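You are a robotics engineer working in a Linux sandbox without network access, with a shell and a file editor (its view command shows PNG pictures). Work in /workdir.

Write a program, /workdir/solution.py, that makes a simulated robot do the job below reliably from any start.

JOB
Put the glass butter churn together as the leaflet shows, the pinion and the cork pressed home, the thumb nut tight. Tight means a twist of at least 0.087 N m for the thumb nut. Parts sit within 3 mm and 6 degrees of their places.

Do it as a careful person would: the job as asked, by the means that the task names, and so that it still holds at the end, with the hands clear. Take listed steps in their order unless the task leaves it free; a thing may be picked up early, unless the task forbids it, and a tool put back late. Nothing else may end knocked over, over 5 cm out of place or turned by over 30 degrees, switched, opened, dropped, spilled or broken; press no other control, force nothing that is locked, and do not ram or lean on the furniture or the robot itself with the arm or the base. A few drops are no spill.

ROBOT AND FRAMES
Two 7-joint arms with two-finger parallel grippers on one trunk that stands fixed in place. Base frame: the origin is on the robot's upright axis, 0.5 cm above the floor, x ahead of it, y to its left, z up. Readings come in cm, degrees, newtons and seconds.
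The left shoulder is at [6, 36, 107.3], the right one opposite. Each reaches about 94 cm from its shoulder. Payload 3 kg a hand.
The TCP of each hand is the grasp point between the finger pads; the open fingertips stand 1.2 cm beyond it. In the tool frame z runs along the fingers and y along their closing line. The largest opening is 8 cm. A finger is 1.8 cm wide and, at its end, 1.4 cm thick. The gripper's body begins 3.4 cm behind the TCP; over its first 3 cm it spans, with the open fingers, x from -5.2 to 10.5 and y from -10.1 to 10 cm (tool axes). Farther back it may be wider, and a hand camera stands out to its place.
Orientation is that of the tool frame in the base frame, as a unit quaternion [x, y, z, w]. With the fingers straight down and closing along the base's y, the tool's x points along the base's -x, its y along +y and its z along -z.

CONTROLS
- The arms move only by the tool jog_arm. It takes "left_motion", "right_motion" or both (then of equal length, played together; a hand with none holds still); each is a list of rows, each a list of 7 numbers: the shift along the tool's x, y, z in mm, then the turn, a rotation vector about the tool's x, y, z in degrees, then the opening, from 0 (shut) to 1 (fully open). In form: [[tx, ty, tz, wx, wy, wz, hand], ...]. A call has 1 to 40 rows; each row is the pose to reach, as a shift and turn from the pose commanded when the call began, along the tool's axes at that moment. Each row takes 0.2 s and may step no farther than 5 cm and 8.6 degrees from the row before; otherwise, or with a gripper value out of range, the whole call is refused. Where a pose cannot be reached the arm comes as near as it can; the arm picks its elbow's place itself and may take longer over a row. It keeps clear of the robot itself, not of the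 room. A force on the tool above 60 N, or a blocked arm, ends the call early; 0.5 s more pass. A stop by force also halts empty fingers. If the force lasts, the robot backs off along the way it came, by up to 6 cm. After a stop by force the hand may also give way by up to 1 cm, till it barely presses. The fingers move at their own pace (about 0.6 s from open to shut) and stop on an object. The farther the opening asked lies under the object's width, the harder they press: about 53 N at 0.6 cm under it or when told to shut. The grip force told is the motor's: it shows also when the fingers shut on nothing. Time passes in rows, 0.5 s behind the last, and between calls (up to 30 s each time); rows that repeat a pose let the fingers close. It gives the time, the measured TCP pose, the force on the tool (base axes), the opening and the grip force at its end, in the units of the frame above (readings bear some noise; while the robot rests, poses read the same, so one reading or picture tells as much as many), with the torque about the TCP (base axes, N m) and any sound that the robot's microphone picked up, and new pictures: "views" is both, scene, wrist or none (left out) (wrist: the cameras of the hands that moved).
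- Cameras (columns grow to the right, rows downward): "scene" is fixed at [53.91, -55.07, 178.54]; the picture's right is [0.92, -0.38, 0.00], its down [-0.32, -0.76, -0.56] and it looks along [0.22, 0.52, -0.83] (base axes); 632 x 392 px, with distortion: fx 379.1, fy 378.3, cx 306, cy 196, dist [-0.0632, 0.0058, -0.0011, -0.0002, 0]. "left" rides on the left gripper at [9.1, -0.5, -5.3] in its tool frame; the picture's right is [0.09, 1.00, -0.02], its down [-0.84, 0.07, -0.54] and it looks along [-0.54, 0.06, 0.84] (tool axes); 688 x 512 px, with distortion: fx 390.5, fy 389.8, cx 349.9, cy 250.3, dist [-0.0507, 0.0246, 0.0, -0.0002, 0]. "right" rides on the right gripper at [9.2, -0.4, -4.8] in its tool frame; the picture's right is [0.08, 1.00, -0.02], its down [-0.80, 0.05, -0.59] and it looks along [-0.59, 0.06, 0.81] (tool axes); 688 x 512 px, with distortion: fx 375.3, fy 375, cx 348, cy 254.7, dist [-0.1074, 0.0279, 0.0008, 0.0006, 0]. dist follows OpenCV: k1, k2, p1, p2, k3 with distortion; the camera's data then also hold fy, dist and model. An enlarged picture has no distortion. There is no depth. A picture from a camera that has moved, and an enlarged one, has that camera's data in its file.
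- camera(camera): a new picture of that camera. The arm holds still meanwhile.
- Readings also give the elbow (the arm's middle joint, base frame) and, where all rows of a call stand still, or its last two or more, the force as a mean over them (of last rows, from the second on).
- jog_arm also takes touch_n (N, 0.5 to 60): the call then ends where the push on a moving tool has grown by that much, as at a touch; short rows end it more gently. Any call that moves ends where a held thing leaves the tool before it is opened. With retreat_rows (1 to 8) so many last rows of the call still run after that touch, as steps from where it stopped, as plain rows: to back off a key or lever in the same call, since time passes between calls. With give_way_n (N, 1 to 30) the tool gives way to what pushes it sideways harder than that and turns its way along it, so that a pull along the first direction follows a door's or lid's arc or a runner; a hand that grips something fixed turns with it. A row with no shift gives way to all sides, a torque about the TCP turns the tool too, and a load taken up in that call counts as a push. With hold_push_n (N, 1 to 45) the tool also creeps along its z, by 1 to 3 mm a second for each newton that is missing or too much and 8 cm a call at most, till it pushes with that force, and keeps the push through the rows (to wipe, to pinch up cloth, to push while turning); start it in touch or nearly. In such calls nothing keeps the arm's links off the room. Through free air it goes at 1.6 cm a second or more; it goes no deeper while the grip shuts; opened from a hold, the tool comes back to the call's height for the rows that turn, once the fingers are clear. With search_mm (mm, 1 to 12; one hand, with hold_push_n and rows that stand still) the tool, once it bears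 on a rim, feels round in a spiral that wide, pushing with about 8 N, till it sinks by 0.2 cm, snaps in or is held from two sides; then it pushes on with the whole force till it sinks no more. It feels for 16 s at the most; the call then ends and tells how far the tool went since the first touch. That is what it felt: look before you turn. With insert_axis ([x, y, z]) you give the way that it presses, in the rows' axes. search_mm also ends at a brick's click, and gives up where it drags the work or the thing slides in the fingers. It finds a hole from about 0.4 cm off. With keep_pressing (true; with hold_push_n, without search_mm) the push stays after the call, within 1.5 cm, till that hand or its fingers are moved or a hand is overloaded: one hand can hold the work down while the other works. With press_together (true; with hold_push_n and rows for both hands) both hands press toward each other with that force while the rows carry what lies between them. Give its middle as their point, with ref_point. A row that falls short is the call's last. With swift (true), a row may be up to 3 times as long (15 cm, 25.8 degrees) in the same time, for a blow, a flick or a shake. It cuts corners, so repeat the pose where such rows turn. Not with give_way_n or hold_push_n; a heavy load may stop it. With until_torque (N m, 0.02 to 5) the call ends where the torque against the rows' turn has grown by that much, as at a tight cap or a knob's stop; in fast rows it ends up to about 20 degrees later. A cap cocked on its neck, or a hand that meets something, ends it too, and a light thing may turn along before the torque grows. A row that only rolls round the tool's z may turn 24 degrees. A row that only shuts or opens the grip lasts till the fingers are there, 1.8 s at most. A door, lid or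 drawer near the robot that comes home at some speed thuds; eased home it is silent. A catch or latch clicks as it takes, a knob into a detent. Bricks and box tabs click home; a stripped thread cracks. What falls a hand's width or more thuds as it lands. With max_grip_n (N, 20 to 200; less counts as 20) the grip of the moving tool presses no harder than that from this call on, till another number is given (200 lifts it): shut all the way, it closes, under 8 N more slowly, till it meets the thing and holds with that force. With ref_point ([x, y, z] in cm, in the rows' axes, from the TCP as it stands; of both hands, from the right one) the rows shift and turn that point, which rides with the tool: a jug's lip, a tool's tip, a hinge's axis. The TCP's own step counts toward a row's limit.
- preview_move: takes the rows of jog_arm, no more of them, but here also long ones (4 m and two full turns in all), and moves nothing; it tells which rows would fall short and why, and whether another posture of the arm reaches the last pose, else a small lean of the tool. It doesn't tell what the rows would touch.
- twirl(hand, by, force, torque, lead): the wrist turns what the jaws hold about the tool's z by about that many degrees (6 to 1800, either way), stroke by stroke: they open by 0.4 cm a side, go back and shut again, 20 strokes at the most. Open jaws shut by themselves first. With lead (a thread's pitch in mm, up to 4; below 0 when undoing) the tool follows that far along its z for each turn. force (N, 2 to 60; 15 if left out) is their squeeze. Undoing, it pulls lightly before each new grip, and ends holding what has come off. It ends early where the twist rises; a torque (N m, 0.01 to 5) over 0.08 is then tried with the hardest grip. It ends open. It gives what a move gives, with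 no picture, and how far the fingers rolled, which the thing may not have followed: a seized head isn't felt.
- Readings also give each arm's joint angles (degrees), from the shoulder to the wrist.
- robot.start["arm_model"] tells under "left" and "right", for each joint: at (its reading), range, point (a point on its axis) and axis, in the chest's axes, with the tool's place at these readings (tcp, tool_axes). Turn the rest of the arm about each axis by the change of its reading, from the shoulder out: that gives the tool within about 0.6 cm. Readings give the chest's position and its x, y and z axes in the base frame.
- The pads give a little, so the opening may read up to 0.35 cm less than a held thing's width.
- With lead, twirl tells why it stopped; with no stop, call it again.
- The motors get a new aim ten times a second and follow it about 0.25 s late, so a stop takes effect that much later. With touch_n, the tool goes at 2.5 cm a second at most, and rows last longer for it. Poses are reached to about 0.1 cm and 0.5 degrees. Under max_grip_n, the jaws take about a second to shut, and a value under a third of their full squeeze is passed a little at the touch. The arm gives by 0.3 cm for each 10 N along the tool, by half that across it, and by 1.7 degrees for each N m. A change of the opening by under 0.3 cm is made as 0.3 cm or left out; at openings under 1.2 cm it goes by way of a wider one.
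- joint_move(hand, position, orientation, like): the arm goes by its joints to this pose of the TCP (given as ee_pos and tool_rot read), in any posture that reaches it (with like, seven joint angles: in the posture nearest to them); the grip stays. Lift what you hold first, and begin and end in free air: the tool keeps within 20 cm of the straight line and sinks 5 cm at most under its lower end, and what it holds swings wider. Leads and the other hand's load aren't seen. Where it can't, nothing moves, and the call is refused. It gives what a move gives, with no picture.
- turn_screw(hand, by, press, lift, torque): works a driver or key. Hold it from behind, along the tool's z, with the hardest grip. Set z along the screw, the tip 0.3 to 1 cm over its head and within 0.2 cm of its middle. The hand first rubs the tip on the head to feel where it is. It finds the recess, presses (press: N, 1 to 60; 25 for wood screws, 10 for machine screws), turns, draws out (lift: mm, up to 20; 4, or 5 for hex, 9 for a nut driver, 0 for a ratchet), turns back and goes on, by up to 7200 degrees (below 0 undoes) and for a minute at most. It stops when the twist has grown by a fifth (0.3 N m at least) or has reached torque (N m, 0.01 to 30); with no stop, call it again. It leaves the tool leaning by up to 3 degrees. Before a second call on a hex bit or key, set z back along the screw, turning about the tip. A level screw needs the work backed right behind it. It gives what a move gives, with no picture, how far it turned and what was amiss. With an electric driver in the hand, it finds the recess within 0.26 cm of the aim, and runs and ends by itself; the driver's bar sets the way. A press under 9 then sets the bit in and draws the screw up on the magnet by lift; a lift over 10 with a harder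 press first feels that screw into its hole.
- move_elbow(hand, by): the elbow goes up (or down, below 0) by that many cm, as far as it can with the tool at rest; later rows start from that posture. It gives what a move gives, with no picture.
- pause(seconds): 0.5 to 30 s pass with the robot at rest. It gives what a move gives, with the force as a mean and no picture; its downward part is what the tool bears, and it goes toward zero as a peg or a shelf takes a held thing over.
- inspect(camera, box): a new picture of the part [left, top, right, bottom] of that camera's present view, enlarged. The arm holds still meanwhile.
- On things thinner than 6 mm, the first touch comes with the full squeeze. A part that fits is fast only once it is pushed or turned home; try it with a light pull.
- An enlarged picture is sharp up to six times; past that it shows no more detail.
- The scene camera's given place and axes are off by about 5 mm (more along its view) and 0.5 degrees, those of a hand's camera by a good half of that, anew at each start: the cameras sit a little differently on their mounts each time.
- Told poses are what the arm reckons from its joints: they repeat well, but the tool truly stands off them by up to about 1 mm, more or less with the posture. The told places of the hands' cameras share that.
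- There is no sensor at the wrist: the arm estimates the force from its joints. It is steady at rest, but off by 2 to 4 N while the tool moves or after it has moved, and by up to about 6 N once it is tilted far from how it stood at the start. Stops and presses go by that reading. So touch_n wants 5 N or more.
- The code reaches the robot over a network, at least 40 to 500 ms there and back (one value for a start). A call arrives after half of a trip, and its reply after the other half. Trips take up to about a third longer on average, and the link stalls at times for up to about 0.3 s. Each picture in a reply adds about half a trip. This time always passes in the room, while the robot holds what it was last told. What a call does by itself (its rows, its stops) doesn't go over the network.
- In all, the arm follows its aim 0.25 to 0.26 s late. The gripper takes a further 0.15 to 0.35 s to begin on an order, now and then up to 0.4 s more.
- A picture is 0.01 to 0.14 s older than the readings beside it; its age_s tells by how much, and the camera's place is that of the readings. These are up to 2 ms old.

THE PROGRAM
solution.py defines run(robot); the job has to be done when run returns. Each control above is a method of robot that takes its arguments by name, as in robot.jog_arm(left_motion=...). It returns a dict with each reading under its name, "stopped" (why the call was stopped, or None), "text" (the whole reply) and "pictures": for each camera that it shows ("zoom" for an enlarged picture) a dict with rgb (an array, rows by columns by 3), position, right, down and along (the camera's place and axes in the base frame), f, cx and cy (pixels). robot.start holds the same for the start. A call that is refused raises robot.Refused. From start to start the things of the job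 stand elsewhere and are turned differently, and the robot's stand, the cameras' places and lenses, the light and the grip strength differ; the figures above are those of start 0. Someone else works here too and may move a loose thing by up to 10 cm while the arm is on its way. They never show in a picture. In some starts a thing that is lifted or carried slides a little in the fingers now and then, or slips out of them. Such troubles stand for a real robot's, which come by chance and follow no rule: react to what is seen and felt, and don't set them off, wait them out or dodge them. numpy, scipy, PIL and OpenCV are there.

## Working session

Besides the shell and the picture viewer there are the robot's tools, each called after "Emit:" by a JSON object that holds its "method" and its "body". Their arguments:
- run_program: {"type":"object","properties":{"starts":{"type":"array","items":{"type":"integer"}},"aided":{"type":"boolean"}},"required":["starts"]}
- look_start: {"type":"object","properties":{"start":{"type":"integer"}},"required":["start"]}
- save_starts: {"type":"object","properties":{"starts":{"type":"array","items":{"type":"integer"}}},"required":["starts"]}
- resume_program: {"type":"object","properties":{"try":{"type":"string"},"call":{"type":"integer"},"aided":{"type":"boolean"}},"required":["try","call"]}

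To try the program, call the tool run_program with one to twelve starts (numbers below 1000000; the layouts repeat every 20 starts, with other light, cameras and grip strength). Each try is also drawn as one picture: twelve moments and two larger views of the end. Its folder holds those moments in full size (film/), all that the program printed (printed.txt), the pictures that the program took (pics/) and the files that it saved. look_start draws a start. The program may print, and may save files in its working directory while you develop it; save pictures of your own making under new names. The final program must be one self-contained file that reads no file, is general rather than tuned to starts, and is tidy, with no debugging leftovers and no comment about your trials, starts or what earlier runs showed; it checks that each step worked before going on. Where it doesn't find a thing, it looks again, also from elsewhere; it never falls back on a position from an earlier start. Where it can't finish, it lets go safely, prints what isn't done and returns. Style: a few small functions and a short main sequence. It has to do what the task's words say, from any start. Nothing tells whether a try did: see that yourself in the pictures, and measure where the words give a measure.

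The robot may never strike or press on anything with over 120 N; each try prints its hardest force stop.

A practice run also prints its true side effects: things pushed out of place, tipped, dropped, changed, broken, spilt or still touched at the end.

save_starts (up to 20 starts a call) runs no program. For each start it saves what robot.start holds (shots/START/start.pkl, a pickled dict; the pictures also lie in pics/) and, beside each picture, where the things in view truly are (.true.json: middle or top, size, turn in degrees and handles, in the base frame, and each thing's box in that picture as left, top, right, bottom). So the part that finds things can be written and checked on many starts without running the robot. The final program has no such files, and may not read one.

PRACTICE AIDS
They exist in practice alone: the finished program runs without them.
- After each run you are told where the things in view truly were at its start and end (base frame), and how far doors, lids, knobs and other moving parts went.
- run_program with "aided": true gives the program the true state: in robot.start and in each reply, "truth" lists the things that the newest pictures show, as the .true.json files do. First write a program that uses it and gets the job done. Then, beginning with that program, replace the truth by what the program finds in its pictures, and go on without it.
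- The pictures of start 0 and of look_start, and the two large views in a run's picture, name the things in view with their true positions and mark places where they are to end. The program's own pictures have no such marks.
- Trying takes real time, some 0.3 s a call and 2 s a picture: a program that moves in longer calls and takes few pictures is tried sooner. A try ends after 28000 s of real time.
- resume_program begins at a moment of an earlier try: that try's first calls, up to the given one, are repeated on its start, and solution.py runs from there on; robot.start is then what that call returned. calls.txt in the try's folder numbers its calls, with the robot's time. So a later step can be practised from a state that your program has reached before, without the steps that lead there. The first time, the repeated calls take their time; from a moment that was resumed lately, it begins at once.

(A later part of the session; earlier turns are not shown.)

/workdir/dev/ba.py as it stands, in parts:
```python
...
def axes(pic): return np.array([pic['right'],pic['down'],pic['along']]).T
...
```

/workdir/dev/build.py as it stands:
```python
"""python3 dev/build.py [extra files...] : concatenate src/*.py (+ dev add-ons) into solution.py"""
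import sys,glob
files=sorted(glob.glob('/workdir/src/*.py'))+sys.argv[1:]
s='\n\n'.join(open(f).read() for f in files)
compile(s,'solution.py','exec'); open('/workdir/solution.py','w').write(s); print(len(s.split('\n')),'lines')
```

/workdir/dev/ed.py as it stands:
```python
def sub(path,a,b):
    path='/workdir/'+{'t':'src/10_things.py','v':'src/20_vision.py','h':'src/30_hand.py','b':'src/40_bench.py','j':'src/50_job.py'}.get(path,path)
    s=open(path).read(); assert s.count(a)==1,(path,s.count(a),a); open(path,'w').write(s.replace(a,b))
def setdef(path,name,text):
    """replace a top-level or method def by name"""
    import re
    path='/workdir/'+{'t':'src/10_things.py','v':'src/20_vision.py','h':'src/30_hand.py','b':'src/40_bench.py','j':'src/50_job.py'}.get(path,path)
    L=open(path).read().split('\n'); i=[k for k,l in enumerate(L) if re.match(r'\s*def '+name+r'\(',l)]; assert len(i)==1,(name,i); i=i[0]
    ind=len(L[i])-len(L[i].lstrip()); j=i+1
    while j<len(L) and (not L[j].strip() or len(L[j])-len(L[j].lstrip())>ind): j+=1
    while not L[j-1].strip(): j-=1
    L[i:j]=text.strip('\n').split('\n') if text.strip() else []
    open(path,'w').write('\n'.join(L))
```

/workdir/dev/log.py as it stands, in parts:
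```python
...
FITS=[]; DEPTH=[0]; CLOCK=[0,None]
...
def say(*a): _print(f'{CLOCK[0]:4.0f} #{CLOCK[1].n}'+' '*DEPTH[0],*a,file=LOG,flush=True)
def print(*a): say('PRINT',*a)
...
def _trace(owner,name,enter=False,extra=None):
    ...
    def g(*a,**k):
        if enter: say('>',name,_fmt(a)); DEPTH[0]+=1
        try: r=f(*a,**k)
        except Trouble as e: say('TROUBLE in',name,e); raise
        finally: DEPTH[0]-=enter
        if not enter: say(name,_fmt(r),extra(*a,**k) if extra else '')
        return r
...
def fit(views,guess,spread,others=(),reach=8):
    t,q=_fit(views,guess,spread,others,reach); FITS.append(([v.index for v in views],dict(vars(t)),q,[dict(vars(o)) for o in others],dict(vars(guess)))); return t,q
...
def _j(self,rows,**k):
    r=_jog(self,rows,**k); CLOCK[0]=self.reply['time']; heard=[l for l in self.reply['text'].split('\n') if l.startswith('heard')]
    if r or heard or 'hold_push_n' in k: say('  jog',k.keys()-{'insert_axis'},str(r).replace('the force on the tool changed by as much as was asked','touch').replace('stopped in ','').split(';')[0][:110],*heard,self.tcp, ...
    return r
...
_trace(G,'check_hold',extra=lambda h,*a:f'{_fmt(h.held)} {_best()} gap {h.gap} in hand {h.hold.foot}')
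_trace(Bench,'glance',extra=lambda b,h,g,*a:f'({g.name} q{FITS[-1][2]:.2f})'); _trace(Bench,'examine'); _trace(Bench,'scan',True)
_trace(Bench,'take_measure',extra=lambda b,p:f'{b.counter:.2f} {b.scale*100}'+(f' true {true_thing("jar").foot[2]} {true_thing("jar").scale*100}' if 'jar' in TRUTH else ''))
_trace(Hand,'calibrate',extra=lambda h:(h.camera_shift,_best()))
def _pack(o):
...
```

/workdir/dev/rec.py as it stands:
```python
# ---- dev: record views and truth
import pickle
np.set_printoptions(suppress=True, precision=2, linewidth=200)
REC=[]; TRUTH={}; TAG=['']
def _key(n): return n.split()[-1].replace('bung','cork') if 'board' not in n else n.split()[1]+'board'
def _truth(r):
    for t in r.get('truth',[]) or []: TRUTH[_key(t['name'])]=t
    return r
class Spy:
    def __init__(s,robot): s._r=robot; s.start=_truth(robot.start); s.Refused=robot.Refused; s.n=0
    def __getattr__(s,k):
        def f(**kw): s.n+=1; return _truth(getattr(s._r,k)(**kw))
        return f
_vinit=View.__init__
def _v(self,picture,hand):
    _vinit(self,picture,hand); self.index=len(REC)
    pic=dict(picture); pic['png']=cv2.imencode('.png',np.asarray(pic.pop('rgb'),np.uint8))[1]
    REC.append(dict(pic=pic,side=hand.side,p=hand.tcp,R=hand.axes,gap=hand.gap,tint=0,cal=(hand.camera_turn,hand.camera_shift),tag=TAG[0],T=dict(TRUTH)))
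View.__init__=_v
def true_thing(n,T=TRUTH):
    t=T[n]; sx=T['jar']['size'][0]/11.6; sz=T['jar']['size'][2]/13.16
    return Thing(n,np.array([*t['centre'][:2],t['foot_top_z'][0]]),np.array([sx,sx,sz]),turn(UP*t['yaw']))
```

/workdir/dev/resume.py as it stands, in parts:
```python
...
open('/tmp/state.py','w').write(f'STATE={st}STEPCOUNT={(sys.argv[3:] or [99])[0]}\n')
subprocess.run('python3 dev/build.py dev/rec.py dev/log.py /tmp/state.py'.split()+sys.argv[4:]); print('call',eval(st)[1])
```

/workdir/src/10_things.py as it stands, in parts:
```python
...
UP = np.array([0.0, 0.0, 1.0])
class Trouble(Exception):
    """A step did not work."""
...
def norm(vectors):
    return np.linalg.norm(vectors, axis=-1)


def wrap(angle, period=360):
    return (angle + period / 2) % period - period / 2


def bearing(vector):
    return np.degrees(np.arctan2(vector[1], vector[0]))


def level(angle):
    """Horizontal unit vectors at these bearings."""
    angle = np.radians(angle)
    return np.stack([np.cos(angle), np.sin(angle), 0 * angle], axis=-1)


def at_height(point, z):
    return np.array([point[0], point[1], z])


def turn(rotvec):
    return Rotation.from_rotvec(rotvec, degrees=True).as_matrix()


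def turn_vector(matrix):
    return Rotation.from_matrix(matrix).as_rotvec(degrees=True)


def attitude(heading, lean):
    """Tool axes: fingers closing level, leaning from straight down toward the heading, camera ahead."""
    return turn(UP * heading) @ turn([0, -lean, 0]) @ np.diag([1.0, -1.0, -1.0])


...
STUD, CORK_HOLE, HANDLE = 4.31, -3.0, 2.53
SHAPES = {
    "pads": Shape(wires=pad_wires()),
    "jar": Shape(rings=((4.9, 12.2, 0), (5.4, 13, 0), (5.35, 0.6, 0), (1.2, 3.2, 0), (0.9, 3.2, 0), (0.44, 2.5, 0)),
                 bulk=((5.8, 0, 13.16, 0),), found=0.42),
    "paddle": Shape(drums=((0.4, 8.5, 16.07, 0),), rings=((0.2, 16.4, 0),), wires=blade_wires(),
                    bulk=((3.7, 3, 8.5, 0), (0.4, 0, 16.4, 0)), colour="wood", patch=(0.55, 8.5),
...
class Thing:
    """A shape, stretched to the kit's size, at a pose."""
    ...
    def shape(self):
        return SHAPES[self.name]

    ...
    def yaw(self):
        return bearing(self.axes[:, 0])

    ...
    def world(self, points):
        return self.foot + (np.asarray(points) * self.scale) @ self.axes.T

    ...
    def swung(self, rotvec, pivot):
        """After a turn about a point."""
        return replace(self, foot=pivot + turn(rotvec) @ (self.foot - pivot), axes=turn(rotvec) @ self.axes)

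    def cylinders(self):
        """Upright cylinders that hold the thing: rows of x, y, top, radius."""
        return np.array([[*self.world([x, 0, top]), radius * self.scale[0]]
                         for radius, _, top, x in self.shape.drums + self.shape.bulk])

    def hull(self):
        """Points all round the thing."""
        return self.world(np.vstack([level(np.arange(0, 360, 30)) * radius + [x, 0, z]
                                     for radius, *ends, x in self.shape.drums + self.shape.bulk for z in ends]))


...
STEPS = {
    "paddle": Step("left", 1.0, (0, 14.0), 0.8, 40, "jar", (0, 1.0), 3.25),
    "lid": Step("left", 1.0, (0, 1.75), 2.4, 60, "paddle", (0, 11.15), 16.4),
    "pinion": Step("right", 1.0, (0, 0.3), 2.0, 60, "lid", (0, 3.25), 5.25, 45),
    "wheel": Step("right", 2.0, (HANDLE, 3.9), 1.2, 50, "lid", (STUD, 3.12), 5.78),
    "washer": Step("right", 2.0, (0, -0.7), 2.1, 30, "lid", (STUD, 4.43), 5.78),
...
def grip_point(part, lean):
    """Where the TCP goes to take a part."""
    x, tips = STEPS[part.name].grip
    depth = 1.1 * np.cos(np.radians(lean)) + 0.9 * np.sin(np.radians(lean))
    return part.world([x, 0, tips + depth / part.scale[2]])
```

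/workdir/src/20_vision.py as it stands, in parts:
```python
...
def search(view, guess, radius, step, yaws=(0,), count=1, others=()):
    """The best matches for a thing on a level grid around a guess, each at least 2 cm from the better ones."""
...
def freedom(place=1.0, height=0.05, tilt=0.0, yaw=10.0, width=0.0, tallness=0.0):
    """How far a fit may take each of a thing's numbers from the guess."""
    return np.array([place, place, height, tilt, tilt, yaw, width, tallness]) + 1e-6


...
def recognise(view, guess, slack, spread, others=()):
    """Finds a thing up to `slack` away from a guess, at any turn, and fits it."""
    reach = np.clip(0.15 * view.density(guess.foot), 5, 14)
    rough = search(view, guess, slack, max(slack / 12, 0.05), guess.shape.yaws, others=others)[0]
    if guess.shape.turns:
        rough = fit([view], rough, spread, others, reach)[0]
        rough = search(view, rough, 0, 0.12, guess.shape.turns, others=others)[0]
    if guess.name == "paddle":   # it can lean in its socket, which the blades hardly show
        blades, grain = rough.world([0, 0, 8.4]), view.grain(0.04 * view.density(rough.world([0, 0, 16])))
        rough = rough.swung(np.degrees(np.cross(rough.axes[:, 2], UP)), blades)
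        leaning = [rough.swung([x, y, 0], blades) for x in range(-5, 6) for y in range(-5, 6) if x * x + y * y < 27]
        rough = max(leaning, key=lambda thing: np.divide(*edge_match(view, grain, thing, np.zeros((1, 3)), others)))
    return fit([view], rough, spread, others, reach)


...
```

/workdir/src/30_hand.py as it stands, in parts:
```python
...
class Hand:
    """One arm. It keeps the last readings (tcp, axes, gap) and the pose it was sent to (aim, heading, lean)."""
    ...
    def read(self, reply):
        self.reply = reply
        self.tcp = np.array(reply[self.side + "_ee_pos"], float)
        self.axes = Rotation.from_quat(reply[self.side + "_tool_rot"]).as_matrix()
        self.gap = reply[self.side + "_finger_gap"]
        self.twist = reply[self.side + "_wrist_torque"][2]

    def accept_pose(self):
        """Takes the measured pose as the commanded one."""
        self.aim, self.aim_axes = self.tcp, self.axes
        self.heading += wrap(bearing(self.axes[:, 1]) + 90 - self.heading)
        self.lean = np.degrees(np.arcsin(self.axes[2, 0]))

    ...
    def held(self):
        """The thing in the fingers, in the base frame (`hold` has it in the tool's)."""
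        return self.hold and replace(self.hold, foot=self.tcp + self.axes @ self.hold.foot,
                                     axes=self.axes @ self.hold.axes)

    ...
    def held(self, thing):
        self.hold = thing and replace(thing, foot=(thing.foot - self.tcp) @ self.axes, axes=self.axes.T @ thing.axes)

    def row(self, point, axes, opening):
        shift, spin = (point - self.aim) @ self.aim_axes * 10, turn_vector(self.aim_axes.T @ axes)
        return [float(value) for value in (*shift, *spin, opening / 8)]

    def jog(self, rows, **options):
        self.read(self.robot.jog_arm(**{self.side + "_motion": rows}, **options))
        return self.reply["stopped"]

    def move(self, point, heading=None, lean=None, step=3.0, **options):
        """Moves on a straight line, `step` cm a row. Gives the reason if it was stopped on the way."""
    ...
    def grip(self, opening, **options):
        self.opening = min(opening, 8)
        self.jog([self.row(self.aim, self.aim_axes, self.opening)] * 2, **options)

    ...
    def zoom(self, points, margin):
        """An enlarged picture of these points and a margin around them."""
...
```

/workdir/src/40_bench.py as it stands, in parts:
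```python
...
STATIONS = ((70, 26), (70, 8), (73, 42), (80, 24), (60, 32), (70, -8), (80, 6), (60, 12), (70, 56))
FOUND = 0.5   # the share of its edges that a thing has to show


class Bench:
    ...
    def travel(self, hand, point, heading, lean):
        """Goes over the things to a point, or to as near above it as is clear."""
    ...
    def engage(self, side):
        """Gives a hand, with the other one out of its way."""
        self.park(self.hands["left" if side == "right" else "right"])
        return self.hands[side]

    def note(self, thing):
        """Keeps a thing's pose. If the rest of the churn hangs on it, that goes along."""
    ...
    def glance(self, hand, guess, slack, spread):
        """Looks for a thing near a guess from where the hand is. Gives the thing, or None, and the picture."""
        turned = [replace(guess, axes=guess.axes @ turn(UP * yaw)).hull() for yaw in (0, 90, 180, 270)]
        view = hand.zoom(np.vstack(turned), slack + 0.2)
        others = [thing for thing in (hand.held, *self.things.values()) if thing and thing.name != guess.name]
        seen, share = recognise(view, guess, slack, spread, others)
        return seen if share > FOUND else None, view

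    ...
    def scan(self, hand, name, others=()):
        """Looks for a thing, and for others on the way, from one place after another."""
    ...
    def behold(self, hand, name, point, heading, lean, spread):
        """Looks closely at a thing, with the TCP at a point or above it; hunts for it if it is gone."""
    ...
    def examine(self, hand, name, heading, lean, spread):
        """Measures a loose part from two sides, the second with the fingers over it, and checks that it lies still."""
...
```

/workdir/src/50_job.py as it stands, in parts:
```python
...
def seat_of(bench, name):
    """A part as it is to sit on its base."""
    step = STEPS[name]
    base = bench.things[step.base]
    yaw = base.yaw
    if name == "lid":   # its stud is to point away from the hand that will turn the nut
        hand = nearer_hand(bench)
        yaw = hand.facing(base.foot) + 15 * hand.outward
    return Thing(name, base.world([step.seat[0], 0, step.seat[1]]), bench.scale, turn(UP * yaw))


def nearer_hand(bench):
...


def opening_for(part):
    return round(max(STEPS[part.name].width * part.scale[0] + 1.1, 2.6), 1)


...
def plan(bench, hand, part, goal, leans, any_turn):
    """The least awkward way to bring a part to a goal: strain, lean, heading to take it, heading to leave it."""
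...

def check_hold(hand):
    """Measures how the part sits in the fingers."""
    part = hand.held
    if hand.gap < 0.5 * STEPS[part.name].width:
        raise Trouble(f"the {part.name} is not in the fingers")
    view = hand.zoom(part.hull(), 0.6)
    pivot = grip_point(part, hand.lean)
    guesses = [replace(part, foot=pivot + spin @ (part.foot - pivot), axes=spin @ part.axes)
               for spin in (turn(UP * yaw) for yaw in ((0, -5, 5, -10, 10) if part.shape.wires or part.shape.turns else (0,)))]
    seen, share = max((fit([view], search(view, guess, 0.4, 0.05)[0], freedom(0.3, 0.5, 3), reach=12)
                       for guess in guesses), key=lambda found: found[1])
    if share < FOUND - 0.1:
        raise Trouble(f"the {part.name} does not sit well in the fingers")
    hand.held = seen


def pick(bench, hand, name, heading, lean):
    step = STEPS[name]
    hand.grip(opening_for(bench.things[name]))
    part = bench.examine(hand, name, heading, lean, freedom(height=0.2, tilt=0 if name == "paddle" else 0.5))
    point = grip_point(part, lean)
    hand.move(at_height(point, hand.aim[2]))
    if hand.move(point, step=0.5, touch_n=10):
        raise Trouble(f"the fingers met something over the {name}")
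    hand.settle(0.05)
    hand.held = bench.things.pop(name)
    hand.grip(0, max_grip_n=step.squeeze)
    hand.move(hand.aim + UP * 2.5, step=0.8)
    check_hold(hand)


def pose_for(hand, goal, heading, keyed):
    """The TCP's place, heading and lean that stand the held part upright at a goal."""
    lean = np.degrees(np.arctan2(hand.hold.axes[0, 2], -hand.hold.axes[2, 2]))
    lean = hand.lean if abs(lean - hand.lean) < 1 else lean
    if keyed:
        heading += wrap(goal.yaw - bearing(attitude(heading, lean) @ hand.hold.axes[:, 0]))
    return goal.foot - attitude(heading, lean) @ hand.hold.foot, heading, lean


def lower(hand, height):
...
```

```bash
cd /workdir && python3 - <<'E'
exec(open('dev/ed.py').read())
sub('v','search(view, rough, 0, 0.12, guess.shape.turns','search(view, rough, 0, 0.25, guess.shape.turns')
setdef('h','settle','''
    def settle(self, within):
        """Works off the error that the joints' friction leaves at the TCP, or at the foot of what is held."""
        offset = self.hold.foot if self.hold else np.zeros(3)
        for _ in range(6):
            error = self.aim - self.tcp + (self.aim_axes - self.axes) @ offset
            skew = turn_vector(self.aim_axes @ self.axes.T)
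            if norm(skew) > 0.8:
                self.jog([self.row(2 * self.aim - self.tcp, turn(skew) @ self.aim_axes, self.opening)])
            elif norm(error * [1, 1, 0.4]) > within:
                self.jog([self.row(self.aim + 0.8 * error, self.aim_axes, self.opening)])
            else:
                return
''')
setdef('h','press','''
    def press(self, force, spin=0):
        """Presses straight down, turns by `spin` under that force, and eases off again."""
        down = [float(value) for value in -UP @ self.aim_axes]
        for push, spins in ((force, np.clip(np.arange(-6, 7), 0, 6) / 6 * spin), (3, np.zeros(5))):
            self.jog([self.row(self.aim, turn(UP * angle) @ self.aim_axes, self.opening) for angle in spins],
                     hold_push_n=push, insert_axis=down)
        self.accept_pose()
''')
sub('b','FOUND = 0.5   # the share of its edges that a thing has to show\n','')
sub('b','seen if share > FOUND else None','seen if share > guess.shape.found else None')
s=open('src/50_job.py').read()
head=s[:s.index('def check_hold')]
head=head.replace('''    return Thing(name, base.world([step.seat[0], 0, step.seat[1]]), bench.scale, turn(UP * yaw))''','''    foot = base.foot + (level(base.yaw) * step.seat[0] + UP * step.seat[1]) * bench.scale
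    return Thing(name, foot, bench.scale, turn(UP * yaw))''')
open('src/50_job.py','w').write(head+'''def check_hold(hand):
    """Measures how the part sits in the fingers."""
    part = hand.held
    if hand.gap < 0.5 * STEPS[part.name].width:
        raise Trouble(f"the {part.name} is not in the fingers")
    view = hand.zoom(part.hull(), 0.6)
    yaws = (0, -5, 5, -10, 10) if part.shape.wires or part.shape.turns else (0,)
    guesses = [part.swung(UP * yaw, grip_point(part, hand.lean)) for yaw in yaws]
    seen, share = max((fit([view], search(view, guess, 0.4, 0.05)[0], freedom(0.3, 0.3, 3), reach=12)
                       for guess in guesses), key=lambda found: found[1])
    if share < 0.4:
        raise Trouble(f"the {part.name} does not sit well in the fingers")
    hand.held = seen


def straddle(hand, point):
    """Lowers the open fingers round a part."""
    hand.move(at_height(point, hand.aim[2]))
    if hand.move(point, step=0.5, touch_n=10):
        raise Trouble("the fingers met something on their way down")
    hand.settle(0.07)


def pick(bench, hand, name, heading, lean):
    hand.grip(opening_for(bench.things[name]))
    part = bench.examine(hand, name, heading, lean, freedom(height=0.2, tilt=0.5))
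    straddle(hand, grip_point(part, lean))
    hand.held = bench.things.pop(name)
    hand.grip(0, max_grip_n=STEPS[name].squeeze)
    hand.move(hand.aim + UP * 2.5, step=0.8)
    check_hold(hand)


def pose_for(hand, goal, heading, keyed):
    """The TCP's place, heading and lean that stand the held part upright at a goal."""
    lean = np.degrees(np.arctan2(hand.hold.axes[0, 2], -hand.hold.axes[2, 2]))
    lean = hand.lean if abs(lean - hand.lean) < 1 else lean
    if keyed:
        heading += wrap(goal.yaw - bearing(attitude(heading, lean) @ hand.hold.axes[:, 0]))
    return goal.foot - attitude(heading, lean) @ hand.hold.foot, heading, lean


def lower(hand, height):
    """Lowers the held part till it bears on something. Gives how far above this height its foot stays."""
    for _ in range(2):
        hand.move(hand.aim - UP * (hand.held.foot[2] - height + 0.4), step=0.25, touch_n=7)
        if hand.held.foot[2] - height < 0.15:
            break
    return hand.held.foot[2] - height


def release(bench, hand):
    part = hand.held
    hand.grip(opening_for(part))
    hand.accept_pose()
    hand.held = None
    bench.things[part.name] = part
    hand.move(hand.aim + UP * 2.5, step=1)


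def turn_round(bench, hand, name, yaw):
    """Lifts a part with the hand upright and puts it down again, turned toward a yaw."""
    goal = replace(bench.things[name], axes=turn(UP * yaw))
    _, lean, take, leave = plan(bench, hand, bench.things[name], goal, (0,), any_turn=False)
    pick(bench, hand, name, take, lean)
    point, leave, lean = pose_for(hand, goal, leave, keyed=False)
    bench.travel(hand, point, leave, lean)
    lower(hand, goal.foot[2])
    release(bench, hand)


def take_up(bench, hand, name):
    """Picks a part up so that it can be fitted. Gives the heading to fit it with."""
    leans, keyed = (35, 41, 47), bool(SHAPES[name].turns)
    for _ in range(3):
        part, seat = bench.things[name], seat_of(bench, name)
        least, _, best_take, best_leave = plan(bench, hand, replace(part, axes=seat.axes), seat, leans, any_turn=True)
        cost, lean, take, leave = plan(bench, hand, part, seat, leans, any_turn=not keyed)
        if cost < least + 1:
            break
        turn_round(bench, hand, name, seat.yaw + best_take - best_leave)
    pick(bench, hand, name, take, lean)
    return leave


# ---------------------------------------------------------------- fitting a part

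def find_entry(bench, hand, name, heading):
    """Looks past the held part at the point where it has to be threaded on."""
    step, seat = STEPS[name], seat_of(bench, name)
    point, heading, lean = pose_for(hand, seat, heading, keyed=name == "wheel")
    back = 2.8 + hand.hold.cylinders()[:, 3].max()
    point = point + UP * ((step.entry - step.seat[1]) * bench.scale[2] + 1.5) - level(heading) * back
    bench.behold(hand, step.base, point, heading, lean, freedom(height=0.04, tilt=2 * (step.base == "paddle")))
    entry = bench.things[step.base].world([step.seat[0], 0, step.entry])
    if step.seat[0] == STUD:
        stud = Thing("stud", bench.things["lid"].world([STUD, 0, 0]), bench.scale)
        stud, share = recognise(hand.zoom(entry[None], 1.2), stud, 0.15, freedom(0.1, 0.02))
        return stud.world([0, 0, step.entry]) if share > stud.shape.found else entry
    return entry


def thread_on(bench, hand, name, heading):
    """Brings the held part over its place and down onto it."""
    for trial in range(5):
        entry = find_entry(bench, hand, name, heading) + (trial > 1) * 0.1 * level(trial * 120)
        seat = seat_of(bench, name)
        above = replace(seat, foot=entry + UP * 0.4)
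        bench.travel(hand, *pose_for(hand, above, heading, keyed=name == "wheel"))
        check_hold(hand)
        point, heading, lean = pose_for(hand, above, heading, keyed=name == "wheel")
        hand.move(at_height(point, hand.aim[2]), heading, lean)
        if not hand.move(point, step=0.5, touch_n=10):
            hand.settle(0.03)
            if name == "lid" and not hand.move(hand.aim - UP * 2.7, step=0.25, touch_n=8):
                hand.move(hand.aim + at_height(seat.foot - entry, -1), step=0.3, touch_n=10)   # rights the paddle
            if lower(hand, seat.foot[2]) < (0.8 if STEPS[name].press else 0.6):
                return
        hand.move(at_height(hand.aim, max(point[2], hand.aim[2]) + 0.5), step=0.5)
    raise Trouble(f"the {name} does not go on")


def check_seat(bench, hand, name):
    """Looks whether a part sits in its place."""
    base, heading = STEPS[name].base, hand.heading
    point = at_height(bench.things[base].foot, hand.aim[2] + 2) - level(heading) * 5
    bench.behold(hand, base if name != "lid" else name, point, heading, hand.lean, freedom(height=0.04))
    seat = seat_of(bench, name)
    seen = bench.glance(hand, seat, 0.6, freedom(height=0.3, tilt=2))[0]
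    say("SEAT", name, seen and (seen.foot - seat.foot, round(seen.tilt, 1)))
    bench.things[name] = seen or seat


def install(bench, name):
    hand = bench.engage(STEPS[name].side)
    unknown = [other for other in STEPS if other not in bench.things and STEPS[other].side == hand.side]
    if not hand.hold:
        if name in unknown:
            bench.scan(hand, name, unknown[1:])
        hand.bound = take_up(bench, hand, name)
    thread_on(bench, hand, name, hand.bound)
    if STEPS[name].press:
        hand.press(STEPS[name].press)
        say("PRESSED", hand.held.foot - seat_of(bench, name).foot)
    release(bench, hand)
    bench.fitted.append(name)
    check_seat(bench, hand, name)


# ---------------------------------------------------------------- the thumb nut

PITCH, NUT_HOME = 0.125, 4.75


def straddle_nut(bench, hand):
    """Puts the open fingers round the nut. Gives the point that they turn about."""
    hand.grip(opening_for(bench.things["nut"]))
    heading = bench.things["wheel"].yaw
    for name, back, up in (("lid", 4, 5), ("wheel", 0, 4)):
        point = seat_of(bench, "nut").foot + UP * up - level(heading) * back
        bench.behold(hand, name, point, heading, 35, freedom(height=0.05))
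    centre = at_height(bench.things["wheel"].foot, bench.things["lid"].world([0, 0, NUT_HOME + 0.45])[2] + 1.42)
    straddle(hand, centre)
    return centre


def churn_swing(bench, hand):
    """How far the churn has turned clockwise round the held nut since it was last seen."""
    wheel = bench.things["wheel"]
    seen = bench.glance(hand, wheel, 0.25, freedom(0.3, 0.05, 0.5))[0]
    if not seen:
        raise Trouble("the churn is no longer under the fingers")
    swing = wrap(wheel.yaw - seen.yaw)
    bench.note(bench.things["lid"].swung(-UP * swing, wheel.foot))
    return swing


def screw_nut(bench):
    """Runs the nut down in strokes that keep clear of the crank handle.

    The free churn starts to turn along when the nut seats. The nut is then turned on under a press that
    brakes the jar on the counter, and is tight when it drags the churn round against that brake too.
    """
    hand = bench.engage(nearer_hand(bench).side)
    centre, opening = straddle_nut(bench, hand), hand.opening
    half = min(np.degrees(np.arccos((1.62 / bench.scale[0] + 0.32) / HANDLE)), 37.5)
    thread = 360 * (STEPS["nut"].seat[1] - NUT_HOME) * bench.scale[2] / PITCH
    turned, seated, tight = 0, False, False
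    while not tight and turned < 1.5 * thread:
        hand.move(centre, bench.things["wheel"].yaw + half, 35)
        hand.settle(0.12)
        hand.grip(0, max_grip_n=50)
        while not tight and (room := hand.heading - bench.things["wheel"].yaw + half) > (20 if seated else 10):
            angle = 20 if seated else room if turned < 0.75 * thread else room / np.ceil(room / 22)
            if seated:
                hand.press(25, -angle)
            else:
                hand.move(hand.aim - UP * PITCH * angle / 360, hand.heading - angle)
            swing = churn_swing(bench, hand)
            turned += angle - swing
            tight, seated = seated and swing > 13, swing > 6
            say(f"turned {turned:.0f}/{thread:.0f} by {angle:.0f} swing {swing:.0f} tw {hand.twist} rel {wrap(TRUTH['nut']['yaw']-TRUTH['lid']['yaw'])} lid {TRUTH['lid']['yaw']} wh {wrap(TRUTH['wheel']['yaw']-TRUTH['lid']['yaw'])} z {TRUTH['nut']['foot_top_z'][0]}" if TRUTH else f"turned {turned:.0f}/{thread:.0f} by {angle:.0f} swing {swing:.0f} tw {hand.twist}")
        hand.grip(opening)
    hand.move(hand.aim + UP * 3, step=1)
    if not tight:
        raise Trouble("the nut does not get tight")


def recover(bench):
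    """Looks for what has left the fingers."""
    for hand in bench.hands.values():
        if hand.hold and hand.gap < 0.5 * STEPS[hand.hold.name].width:
            name = hand.hold.name
            release(bench, hand)
            bench.scan(hand, name)


def perform(bench, name):
    for _ in range(5):
        try:
            return screw_nut(bench) if name == "screw" else install(bench, name)
        except Trouble as trouble:
            print(trouble)
            recover(bench)
    raise Trouble(f"gave up on the {name}")


'''+s[s.index('ORDER ='):])
sub('dev/log.py',"'f',self.reply[self.side+'_wrist_force'],'gap',self.gap)","'fz',self.reply[self.side+'_wrist_force'][2],'tw',self.twist,'gap',self.gap)")
sub('dev/log.py',"        except Trouble as e: say('TROUBLE in',name,e); raise\n","")
sub('dev/log.py',"_trace(Hand,'calibrate'","_settle=Hand.settle\ndef _s(h,w):\n    n=CLOCK[1].n; _settle(h,w)\n    if w<.1: say('settle',w,CLOCK[1].n-n)\nHand.settle=_s\n_trace(Hand,'calibrate'")
sub('dev/log.py',"f'({g.name} q{FITS[-1][2]:.2f})'","f'({g.name} q{FITS[-1][2]:.2f})'+(f' true {TRUTH[g.name][\"centre\"]} t{TRUTH[g.name][\"tilt\"]}' if FITS[-1][2]<.5 and g.name in TRUTH else '')")
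open('dev/sum.sh','w').write('''for r in runs/$1*; do echo "== $r $(grep END $r/log.txt | tr -s ' ')"; grep -E 'PRINT|CRASH|left the tool|crack' $r/log.txt | tr -s ' ' | cut -c1-130 | head -${2:-6}; grep -E 'SEAT|PRESSED' $r/log.txt | sed -E 's/.*(SEAT|PRESSED) //; s/array|np.float64|[(),]//g' | tr -s ' ' | tr '\\n' ';'; echo; done
''')
E
python3 dev/build.py dev/rec.py dev/log.py
```

```text
1159 lines
```

Emit:
{"method": "run_program", "body": {"starts": [44,45,46,47,48,49,50,51], "aided": true}}

```text
start 44: the program ran to its end; ended at 369 s after 354 calls; force stops 0; side effects: churn washer is still touched; picture: runs/021_start44/film.png
truly, at the start (base frame, cm): butter churn jar middle [73.7, 1.4, 91.0], turned -18.0 degrees; churn paddle middle [72.2, 28.7, 93.7], turned 87.0 degrees; churn lid middle [68.4, 17.1, 88.4], turned -150.0 degrees; crank wheel middle [73.2, -22.8, 89.7], turned 145.0 degrees; steel washer middle [75.3, -31.2, 86.7], turned -5.0 degrees; cork bung middle [76.7, -13.9, 86.8], turned 43.0 degrees; brass pinion middle [66.3, -12.2, 86.4], turned 133.0 degrees; thumb nut middle [67.5, -28.6, 86.4], turned -39.0 degrees; churn lid board middle [70.5, 24.6, 86.2], turned -93.0 degrees; churn gear board middle [71.5, -22.7, 85.5], turned -95.0 degrees
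truly, at the end (base frame, cm): butter churn jar middle [73.7, 1.3, 91.0], turned -18.0 degrees; churn paddle middle [73.7, 1.3, 93.7], turned 67.0 degrees; churn lid middle [73.8, 1.3, 99.5], turned -10.0 degrees; crank wheel middle [77.8, 0.6, 103.0], turned -9.0 degrees; steel washer middle [61.9, -55.9, 108.9], turned -33.0 degrees; cork bung middle [76.7, -13.9, 86.8], turned 43.0 degrees; brass pinion middle [73.7, 1.3, 100.7], turned 140.0 degrees; thumb nut middle [67.5, -28.6, 86.4], turned -39.0 degrees; churn lid board middle [70.5, 24.6, 86.2], turned -93.0 degrees; lettuce heart middle [90.8, 47.7, 86.9], turned 0.0 degrees; churn gear board middle [71.5, -22.7, 85.5], turned -94.0 degrees; breakfast bowl middle [91.8, 19.1, 87.8], turned 0.0 degrees; lettuce heart middle [90.7, 55.1, 87.1], turned 0.0 degrees; salad tray middle [90.8, 52.1, 85.3], turned -90.0 degrees
truly, parts that move: linen unit top drawer slides from 0 (shut) to 564 (open) mm: 0 at the start, 0 to 0 on the way, 0 at the end; larder cupboard drawer slides from 0 (shut) to 564 (open) mm: 0 at the start, 0 to 0 on the way, 0 at the end; fruit dryer top tray slides from 0 (shut) to 161 (open) mm: 0 at the start, 0 to 0 on the way, 0 at the end; fruit dryer heat dial turns from 0 (shut) to 210 (open) degrees: 0 at the start, 0 to 0 on the way, 0 at the end; fruit dryer middle tray slides from 0 (shut) to 161 (open) mm: 0 at the start, 0 to 0 on the way, 0 at the end; fruit dryer bottom tray slides from 0 (shut) to 161 (open) mm: 0 at the start, 0 to 0 on the way, 0 at the end
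CRASH Trouble('gave up on the washer')

start 45: the program ran to its end; ended at 233 s after 208 calls; force stops 0; side effects: churn washer is still touched; picture: runs/021_start45/film.png
truly, at the start (base frame, cm): butter churn jar middle [70.0, 9.9, 103.2], turned -34.0 degrees; churn paddle middle [69.8, 50.1, 106.1], turned -3.0 degrees; churn lid middle [65.9, 32.8, 100.3], turned -1.0 degrees; crank wheel middle [69.5, -19.2, 101.8], turned 153.0 degrees; steel washer middle [73.6, -29.0, 98.5], turned 3.0 degrees; cork bung middle [72.4, -7.9, 98.6], turned -25.0 degrees; brass pinion middle [60.7, -9.3, 98.2], turned -42.0 degrees; thumb nut middle [64.7, -28.3, 98.1], turned 134.0 degrees; churn gear board middle [67.4, -19.3, 97.2], turned -87.0 degrees; apple ring middle [84.4, -4.2, 96.5], turned 26.0 degrees; apple ring middle [88.8, -11.9, 96.5], turned 3.0 degrees; apple ring middle [89.7, -19.8, 96.5], turned 3.0 degrees
truly, at the end (base frame, cm): butter churn jar middle [70.0, 9.9, 103.2], turned -34.0 degrees; churn paddle middle [70.0, 9.9, 106.1], turned -37.0 degrees; churn lid middle [69.8, 9.8, 112.5], turned -10.0 degrees; crank wheel middle [74.6, 9.0, 116.3], turned -9.0 degrees; steel washer middle [70.8, 3.7, 118.2], turned -17.0 degrees; cork bung middle [72.4, -7.9, 98.6], turned -25.0 degrees; brass pinion middle [69.9, 9.9, 113.8], turned -32.0 degrees; thumb nut middle [64.7, -28.3, 98.1], turned 134.0 degrees; churn lid board middle [67.5, 40.0, 98.0], turned -93.0 degrees; apple ring middle [84.4, -4.2, 96.5], turned 26.0 degrees; churn gear board middle [67.4, -19.3, 97.2], turned -87.0 degrees; apple ring middle [88.8, -11.9, 96.5], turned 3.0 degrees; apple ring middle [89.7, -19.8, 96.5], turned 3.0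 degrees; fruit dryer heat dial middle [99.8, -11.8, 99.4], turned to 0.0 degrees (shut 0.0, open 210.0); breakfast bowl middle [89.2, 31.3, 99.7], turned 3.0 degrees; fruit dryer top tray middle [109.8, -11.3, 113.9], slid to 0.0 (shut 0.0, open 19.3)
truly, parts that move: kitchen scale tare button slides from 0 (shut) to 2 (open) mm: -0 at the start, -0 to -0 on the way, -0 at the end; salad spinner crank turns from 0 (shut) to 360 (open) degrees: -0 at the start, -0 to -0 on the way, -0 at the end; larder cupboard drawer slides from 0 (shut) to 639 (open) mm: 0 at the start, 0 to 0 on the way, 0 at the end; fruit dryer heat dial turns from 0 (shut) to 210 (open) degrees: 0 at the start, 0 to 0 on the way, 0 at the end; fruit dryer top tray slides from 0 (shut) to 193 (open) mm: 0 at the start, 0 to 0 on the way, 0 at the end
CRASH Refused('row 1 steps farther than a row can; nothing moved')

start 46: the program ran to its end; ended at 299 s after 262 calls; force stops 0; side effects: churn wheel is still touched; picture: runs/021_start46/film.png
truly, at the start (base frame, cm): butter churn jar middle [74.3, 11.4, 93.2], turned -127.0 degrees; churn paddle middle [72.3, 38.0, 95.5], turned -106.0 degrees; churn lid middle [67.7, 27.0, 90.8], turned 50.0 degrees; crank wheel middle [73.4, -14.7, 92.0], turned 165.0 degrees; steel washer middle [78.4, -22.0, 89.3], turned 15.0 degrees; cork bung middle [73.8, -5.0, 89.4], turned 15.0 degrees; brass pinion middle [65.6, -7.0, 89.0], turned 74.0 degrees; thumb nut middle [67.6, -24.3, 89.0], turned -151.0 degrees; churn lid board middle [68.8, 31.1, 88.9], turned -90.0 degrees; churn gear board middle [71.7, -15.2, 88.2], turned -75.0 degrees; breakfast bowl middle [88.8, 26.0, 91.0], turned 2.0 degrees
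truly, at the end (base frame, cm): butter churn jar middle [71.9, 11.3, 93.2], turned -134.0 degrees; churn paddle middle [71.8, 11.3, 95.5], turned -134.0 degrees; churn lid middle [71.7, 11.3, 100.8], turned -23.0 degrees; crank wheel middle [63.9, -52.2, 108.8], turned -61.0 degrees; steel washer middle [78.4, -22.0, 89.3], turned 15.0 degrees; cork bung middle [73.8, -5.0, 89.4], turned 15.0 degrees; brass pinion middle [71.8, 11.3, 101.9], turned 76.0 degrees; thumb nut middle [67.6, -24.3, 89.0], turned -151.0 degrees; churn lid board middle [68.8, 31.1, 88.9], turned -90.0 degrees; breakfast bowl middle [88.8, 26.0, 91.0], turned 2.0 degrees; lettuce heart middle [86.9, 55.2, 89.9], turned 3.0 degrees; lettuce heart middle [86.6, 62.5, 90.2], turned 1.0 degrees; salad tray middle [86.9, 59.7, 88.1], turned -88.0 degrees
truly, parts that move: linen unit top drawer slides from 0 (shut) to 578 (open) mm: 0 at the start, 0 to 0 on the way, 0 at the end; salad spinner crank turns from 0 (shut) to 360 (open) degrees: -0 at the start, -0 to -0 on the way, -0 at the end; fruit dryer heat dial turns from 0 (shut) to 210 (open) degrees: 0 at the start, 0 to 0 on the way, 0 at the end; fruit dryer top tray slides from 0 (shut) to 165 (open) mm: 0 at the start, 0 to 0 on the way, 0 at the end; larder cupboard drawer slides from 0 (shut) to 578 (open) mm: 0 at the start, 0 to 0 on the way, 0 at the end; fruit dryer middle tray slides from 0 (shut) to 165 (open) mm: 0 at the start, 0 to 0 on the way, 0 at the end; fruit dryer bottom tray slides from 0 (shut) to 165 (open) mm: 0 at the start, 0 to 0 on the way, 0 at the end
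CRASH Trouble('gave up on the wheel')

start 47: the program ran to its end; ended at 741 s after 586 calls; force stops 0; side effects: none; picture: runs/021_start47/film.png
truly, at the start (base frame, cm): butter churn jar middle [72.3, 1.1, 93.3], turned 23.0 degrees; churn paddle middle [71.8, 36.4, 96.0], turned -74.0 degrees; churn lid middle [66.7, 23.2, 90.7], turned 20.0 degrees; crank wheel middle [69.5, -22.4, 92.0], turned 150.0 degrees; steel washer middle [72.5, -30.9, 88.9], turned 0.0 degrees; cork bung middle [72.4, -13.1, 89.1], turned 36.0 degrees; brass pinion middle [61.8, -13.0, 88.7], turned 116.0 degrees; thumb nut middle [62.5, -32.5, 88.6], turned -176.0 degrees; churn gear board middle [67.7, -22.5, 87.8], turned -90.0 degrees; churn lid board middle [69.4, 29.5, 88.5], turned -94.0 degrees; apple ring middle [85.2, -26.4, 87.1], turned -3.0 degrees; apple ring middle [85.1, -19.2, 87.1], turned -3.0 degrees; apple ring middle [85.0, -12.0, 87.1], turned -3.0 degrees
truly, at the end (base frame, cm): 
truly, parts that move: linen unit top drawer slides from 0 (shut) to 573 (open) mm: 0 at the start, 0 to 0 on the way, 0 at the end; kitchen scale tare button slides from 0 (shut) to 2 (open) mm: -0 at the start, -0 to -0 on the way, -0 at the end; salad spinner crank turns from 0 (shut) to 360 (open) degrees: -0 at the start, -0 to -0 on the way, -0 at the end; fruit dryer top tray slides from 0 (shut) to 169 (open) mm: 0 at the start, 0 to 0 on the way, 0 at the end; fruit dryer heat dial turns from 0 (shut) to 210 (open) degrees: 0 at the start, 0 to 0 on the way, 0 at the end; larder cupboard drawer slides from 0 (shut) to 573 (open) mm: 0 at the start, 0 to 0 on the way, 0 at the end; fruit dryer middle tray slides from 0 (shut) to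 169 (open) mm: 0 at the start, 0 to 0 on the way, 0 at the end; fruit dryer bottom tray slides from 0 (shut) to 169 (open) mm: 0 at the start, 0 to 0 on the way, 0 at the end

start 48: the program ran to its end; ended at 325 s after 301 calls; force stops 0; side effects: churn washer is still touched; picture: runs/021_start48/film.png
truly, at the start (base frame, cm): butter churn jar middle [75.7, -1.8, 97.9], turned 17.0 degrees; churn paddle middle [69.6, 40.9, 100.4], turned -165.0 degrees; churn lid middle [65.0, 23.1, 95.3], turned -114.0 degrees; crank wheel middle [71.6, -24.2, 96.7], turned 146.0 degrees; steel washer middle [74.3, -34.3, 93.7], turned -4.0 degrees; cork bung middle [75.8, -13.6, 93.8], turned 146.0 degrees; brass pinion middle [65.1, -16.4, 93.4], turned 22.0 degrees; thumb nut middle [64.6, -30.5, 93.4], turned 25.0 degrees; churn gear board middle [69.5, -24.1, 92.6], turned -94.0 degrees; churn lid board middle [68.6, 30.8, 93.3], turned -93.0 degrees
truly, at the end (base frame, cm): butter churn jar middle [75.7, -1.8, 97.9], turned 17.0 degrees; churn paddle middle [75.8, -1.8, 100.4], turned 163.0 degrees; churn lid middle [75.8, -1.7, 106.1], turned 9.0 degrees; crank wheel middle [80.5, -1.0, 109.5], turned 9.0 degrees; steel washer middle [67.2, -7.4, 116.1], turned 20.0 degrees; cork bung middle [75.8, -13.6, 93.8], turned 146.0 degrees; brass pinion middle [75.8, -1.8, 107.3], turned 32.0 degrees; thumb nut middle [64.6, -30.5, 93.4], turned 25.0 degrees; churn lid board middle [68.6, 30.8, 93.3], turned -93.0 degrees; churn gear board middle [69.5, -24.1, 92.6], turned -94.0 degrees; apple ring middle [86.9, -13.0, 91.9], turned -3.0 degrees; apple ring middle [87.0, -20.7, 92.0], turned -3.0 degrees; apple ring middle [87.1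, -28.4, 91.9], turned 177.0 degrees; fruit dryer heat dial middle [98.5, -21.8, 94.8], turned to 0.0 degrees (shut 0.0, open 210.0); breakfast bowl middle [91.6, 20.6, 95.3], turned -3.0 degrees; fruit dryer top tray middle [107.3, -22.2, 109.2], slid to 0.0 (shut 0.0, open 17.1)
truly, parts that move: kitchen scale tare button slides from 0 (shut) to 2 (open) mm: -0 at the start, -0 to -0 on the way, -0 at the end; fruit dryer heat dial turns from 0 (shut) to 210 (open) degrees: 0 at the start, 0 to 0 on the way, 0 at the end; fruit dryer top tray slides from 0 (shut) to 171 (open) mm: 0 at the start, 0 to 0 on the way, 0 at the end; fruit dryer middle tray slides from 0 (shut) to 171 (open) mm: 0 at the start, 0 to 0 on the way, 0 at the end; larder cupboard drawer slides from 0 (shut) to 615 (open) mm: 0 at the start, 0 to 0 on the way, 0 at the end; fruit dryer bottom tray slides from 0 (shut) to 171 (open) mm: 0 at the start, 0 to 0 on the way, 0 at the end
CRASH Trouble('gave up on the washer')

start 49: the program ran to its end; ended at 340 s after 264 calls; force stops 0; side effects: churn washer is still touched; picture: runs/021_start49/film.png
truly, at the start (base frame, cm): butter churn jar middle [68.0, 8.9, 90.4], turned 125.0 degrees; churn paddle middle [69.1, 41.1, 93.0], turned -65.0 degrees; churn lid middle [68.0, 27.9, 87.7], turned -139.0 degrees; crank wheel middle [74.0, -14.1, 89.1], turned 153.0 degrees; steel washer middle [77.2, -21.8, 86.0], turned 3.0 degrees; cork bung middle [76.2, -5.3, 86.2], turned 3.0 degrees; brass pinion middle [68.5, -5.7, 85.8], turned -40.0 degrees; thumb nut middle [67.8, -24.5, 85.7], turned 16.0 degrees; churn gear board middle [72.4, -14.3, 84.9], turned -87.0 degrees; churn lid board middle [68.0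, 34.5, 85.6], turned -85.0 degrees; apple ring middle [88.8, -19.4, 84.2], turned -177.0 degrees; apple ring middle [88.0, -12.4, 84.2], turned -177.0 degrees; breakfast bowl middle [88.7, 25.8, 87.2], turned 3.0 degrees
truly, at the end (base frame, cm): butter churn jar middle [68.0, 8.9, 90.4], turned 125.0 degrees; churn paddle middle [68.0, 8.9, 93.0], turned -95.0 degrees; churn lid middle [68.0, 9.0, 98.8], turned -3.0 degrees; crank wheel middle [71.8, 8.8, 102.2], turned -3.0 degrees; steel washer middle [60.4, 3.6, 108.2], turned 28.0 degrees; cork bung middle [76.2, -5.3, 86.2], turned 3.0 degrees; brass pinion middle [68.0, 9.0, 100.0], turned -29.0 degrees; thumb nut middle [67.8, -24.5, 85.7], turned 16.0 degrees; churn lid board middle [68.0, 34.5, 85.6], turned -85.0 degrees; churn gear board middle [72.4, -14.3, 84.9], turned -87.0 degrees; apple ring middle [87.3, -5.4, 84.2], turned -177.0 degrees; breakfast bowl middle [88.7, 25.8, 87.2], turned 3.0 degrees; lettuce heart middle [86.3, 54.0, 86.4], turned 3.0 degrees; apple ring middle [88.0, -12.4, 84.2], turned -177.0 degrees; salad tray middle [86.3, 58.6, 84.7], turned -87.0 degrees; lettuce heart middle [85.9, 61.8, 86.6], turned 2.0 degrees
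truly, parts that move: larder cupboard drawer slides from 0 (shut) to 565 (open) mm: 0 at the start, 0 to 0 on the way, 0 at the end; salad spinner crank turns from 0 (shut) to 360 (open) degrees: -0 at the start, -0 to -0 on the way, -0 at the end; fruit dryer heat dial turns from 0 (shut) to 210 (open) degrees: 0 at the start, 0 to 0 on the way, 0 at the end; linen unit second drawer slides from 0 (shut) to 565 (open) mm: 0 at the start, 0 to 0 on the way, 0 at the end; fruit dryer bottom tray slides from 0 (shut) to 162 (open) mm: 0 at the start, 0 to 0 on the way, 0 at the end; fruit dryer middle tray slides from 0 (shut) to 162 (open) mm: 0 at the start, 0 to 0 on the way, 0 at the end; fruit dryer top tray slides from 0 (shut) to 162 (open) mm: 0 at the start, 0 to 0 on the way, 0 at the end
CRASH Trouble('gave up on the washer')

start 50: the program ran to its end; ended at 391 s after 359 calls; force stops 0; side effects: the hand isn't clear of churn paddle; picture: runs/021_start50/film.png
truly, at the start (base frame, cm): butter churn jar middle [73.8, -3.5, 91.8], turned -166.0 degrees; churn paddle middle [79.6, 23.2, 94.5], turned 20.0 degrees; churn lid middle [73.5, 14.3, 89.1], turned -83.0 degrees; crank wheel middle [73.5, -27.8, 90.4], turned 107.0 degrees; steel washer middle [78.0, -36.3, 87.3], turned -166.0 degrees; cork bung middle [77.3, -18.4, 87.5], turned 57.0 degrees; brass pinion middle [68.5, -17.9, 87.0], turned -131.0 degrees; thumb nut middle [67.6, -34.5, 87.0], turned 120.0 degrees; churn lid board middle [74.6, 18.1, 86.8], turned -100.0 degrees; churn gear board middle [72.8, -28.1, 86.1], turned -88.0 degrees; breakfast bowl middle [94.9, 13.7, 88.3], turned 0.0 degrees
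truly, at the end (base frame, cm): butter churn jar middle [76.6, 0.5, 91.8], turned 151.0 degrees; churn paddle middle [76.6, 0.5, 94.5], turned -45.0 degrees; churn lid middle [76.6, 0.5, 100.5], turned -77.0 degrees; crank wheel middle [77.7, -3.6, 104.0], turned -54.0 degrees; steel washer middle [77.6, -3.5, 102.2], turned 143.0 degrees; cork bung middle [77.3, -18.4, 87.5], turned 57.0 degrees; brass pinion middle [76.6, 0.5, 101.7], turned 168.0 degrees; thumb nut middle [79.9, 3.0, 100.0], turned 50.0 degrees; apple ring middle [91.9, -17.9, 85.4], turned 0.0 degrees; breakfast bowl middle [94.9, 13.7, 88.3], turned 0.0 degrees; churn lid board middle [75.0, 19.0, 86.8], turned -98.0 degrees; churn gear board middle [72.8, -28.1, 86.1], turned -88.0 degrees; apple ring middle [92.4, -25.1, 85.4], turned 0.0 degrees; larder cupboard drawer middle [91.0, -17.1, 72.5], slid to 0.0 (shut 0.0, open 57.4); apple ring middle [92.8, -32.2, 85.4], turned 0.0 degrees; fruit dryer top tray middle [111.2, -25.6, 101.2], slid to 0.0 (shut 0.0, open 17.4)
truly, parts that move: linen unit top drawer slides from 0 (shut) to 574 (open) mm: 0 at the start, 0 to 0 on the way, 0 at the end; salad spinner crank turns from 0 (shut) to 360 (open) degrees: -0 at the start, -0 to -0 on the way, -0 at the end; fruit dryer heat dial turns from 0 (shut) to 210 (open) degrees: 0 at the start, 0 to 0 on the way, 0 at the end; larder cupboard drawer slides from 0 (shut) to 574 (open) mm: 0 at the start, 0 to 0 on the way, 0 at the end; fruit dryer top tray slides from 0 (shut) to 174 (open) mm: 0 at the start, 0 to 0 on the way, 0 at the end; fruit dryer middle tray slides from 0 (shut) to 174 (open) mm: 0 at the start, 0 to 0 on the way, 0 at the end; fruit dryer bottom tray slides from 0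 (shut) to 174 (open) mm: 0 at the start, 0 to 0 on the way, 0 at the end
CRASH Refused('row 1 steps farther than a row can; nothing moved')

start 51: the program ran to its end; ended at 129 s after 112 calls; force stops 0; side effects: none; picture: runs/021_start51/film.png
truly, at the start (base frame, cm): butter churn jar middle [68.3, 12.2, 103.6], turned -138.0 degrees; churn paddle middle [70.9, 49.5, 106.4], turned -65.0 degrees; churn lid middle [65.2, 40.3, 100.7], turned 7.0 degrees; crank wheel middle [74.1, -16.8, 102.2], turned 158.0 degrees; steel washer middle [78.4, -25.4, 98.9], turned 8.0 degrees; cork bung middle [75.8, -6.5, 99.0], turned -40.0 degrees; brass pinion middle [67.5, -8.7, 98.6], turned 50.0 degrees; thumb nut middle [70.3, -25.9, 98.5], turned -20.0 degrees; churn gear board middle [72.2, -17.1, 97.6], turned -82.0 degrees; churn lid board middle [68.7, 43.4, 98.4], turned -105.0 degrees
truly, at the end (base frame, cm): butter churn jar middle [68.3, 12.2, 103.6], turned -138.0 degrees; churn paddle middle [58.7, 66.3, 99.3], turned -158.0 degrees; churn lid middle [65.2, 40.3, 100.7], turned 7.0 degrees; crank wheel middle [74.1, -16.8, 102.2], turned 158.0 degrees; steel washer middle [78.4, -25.4, 98.9], turned 8.0 degrees; cork bung middle [75.8, -6.5, 99.0], turned -40.0 degrees; brass pinion middle [67.5, -8.7, 98.6], turned 50.0 degrees; thumb nut middle [70.3, -25.9, 98.5], turned -20.0 degrees; churn gear board middle [72.2, -17.1, 97.6], turned -82.0 degrees; apple ring middle [90.3, -0.3, 96.9], turned 6.0 degrees; apple ring middle [93.1, -16.2, 96.9], turned -174.0 degrees; apple ring middle [96.3, -6.4, 96.9], turned -173.0 degrees
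truly, parts that move: linen unit top drawer slides from 0 (shut) to 645 (open) mm: 0 at the start, 0 to 0 on the way, 0 at the end; kitchen scale tare button slides from 0 (shut) to 2 (open) mm: -0 at the start, -0 to -0 on the way, -0 at the end; salad spinner crank turns from 0 (shut) to 360 (open) degrees: 0 at the start, 0 to 0 on the way, 0 at the end; fruit dryer heat dial turns from 0 (shut) to 210 (open) degrees: 0 at the start, 0 to 0 on the way, 0 at the end
CRASH Trouble('could not find the paddle')
```

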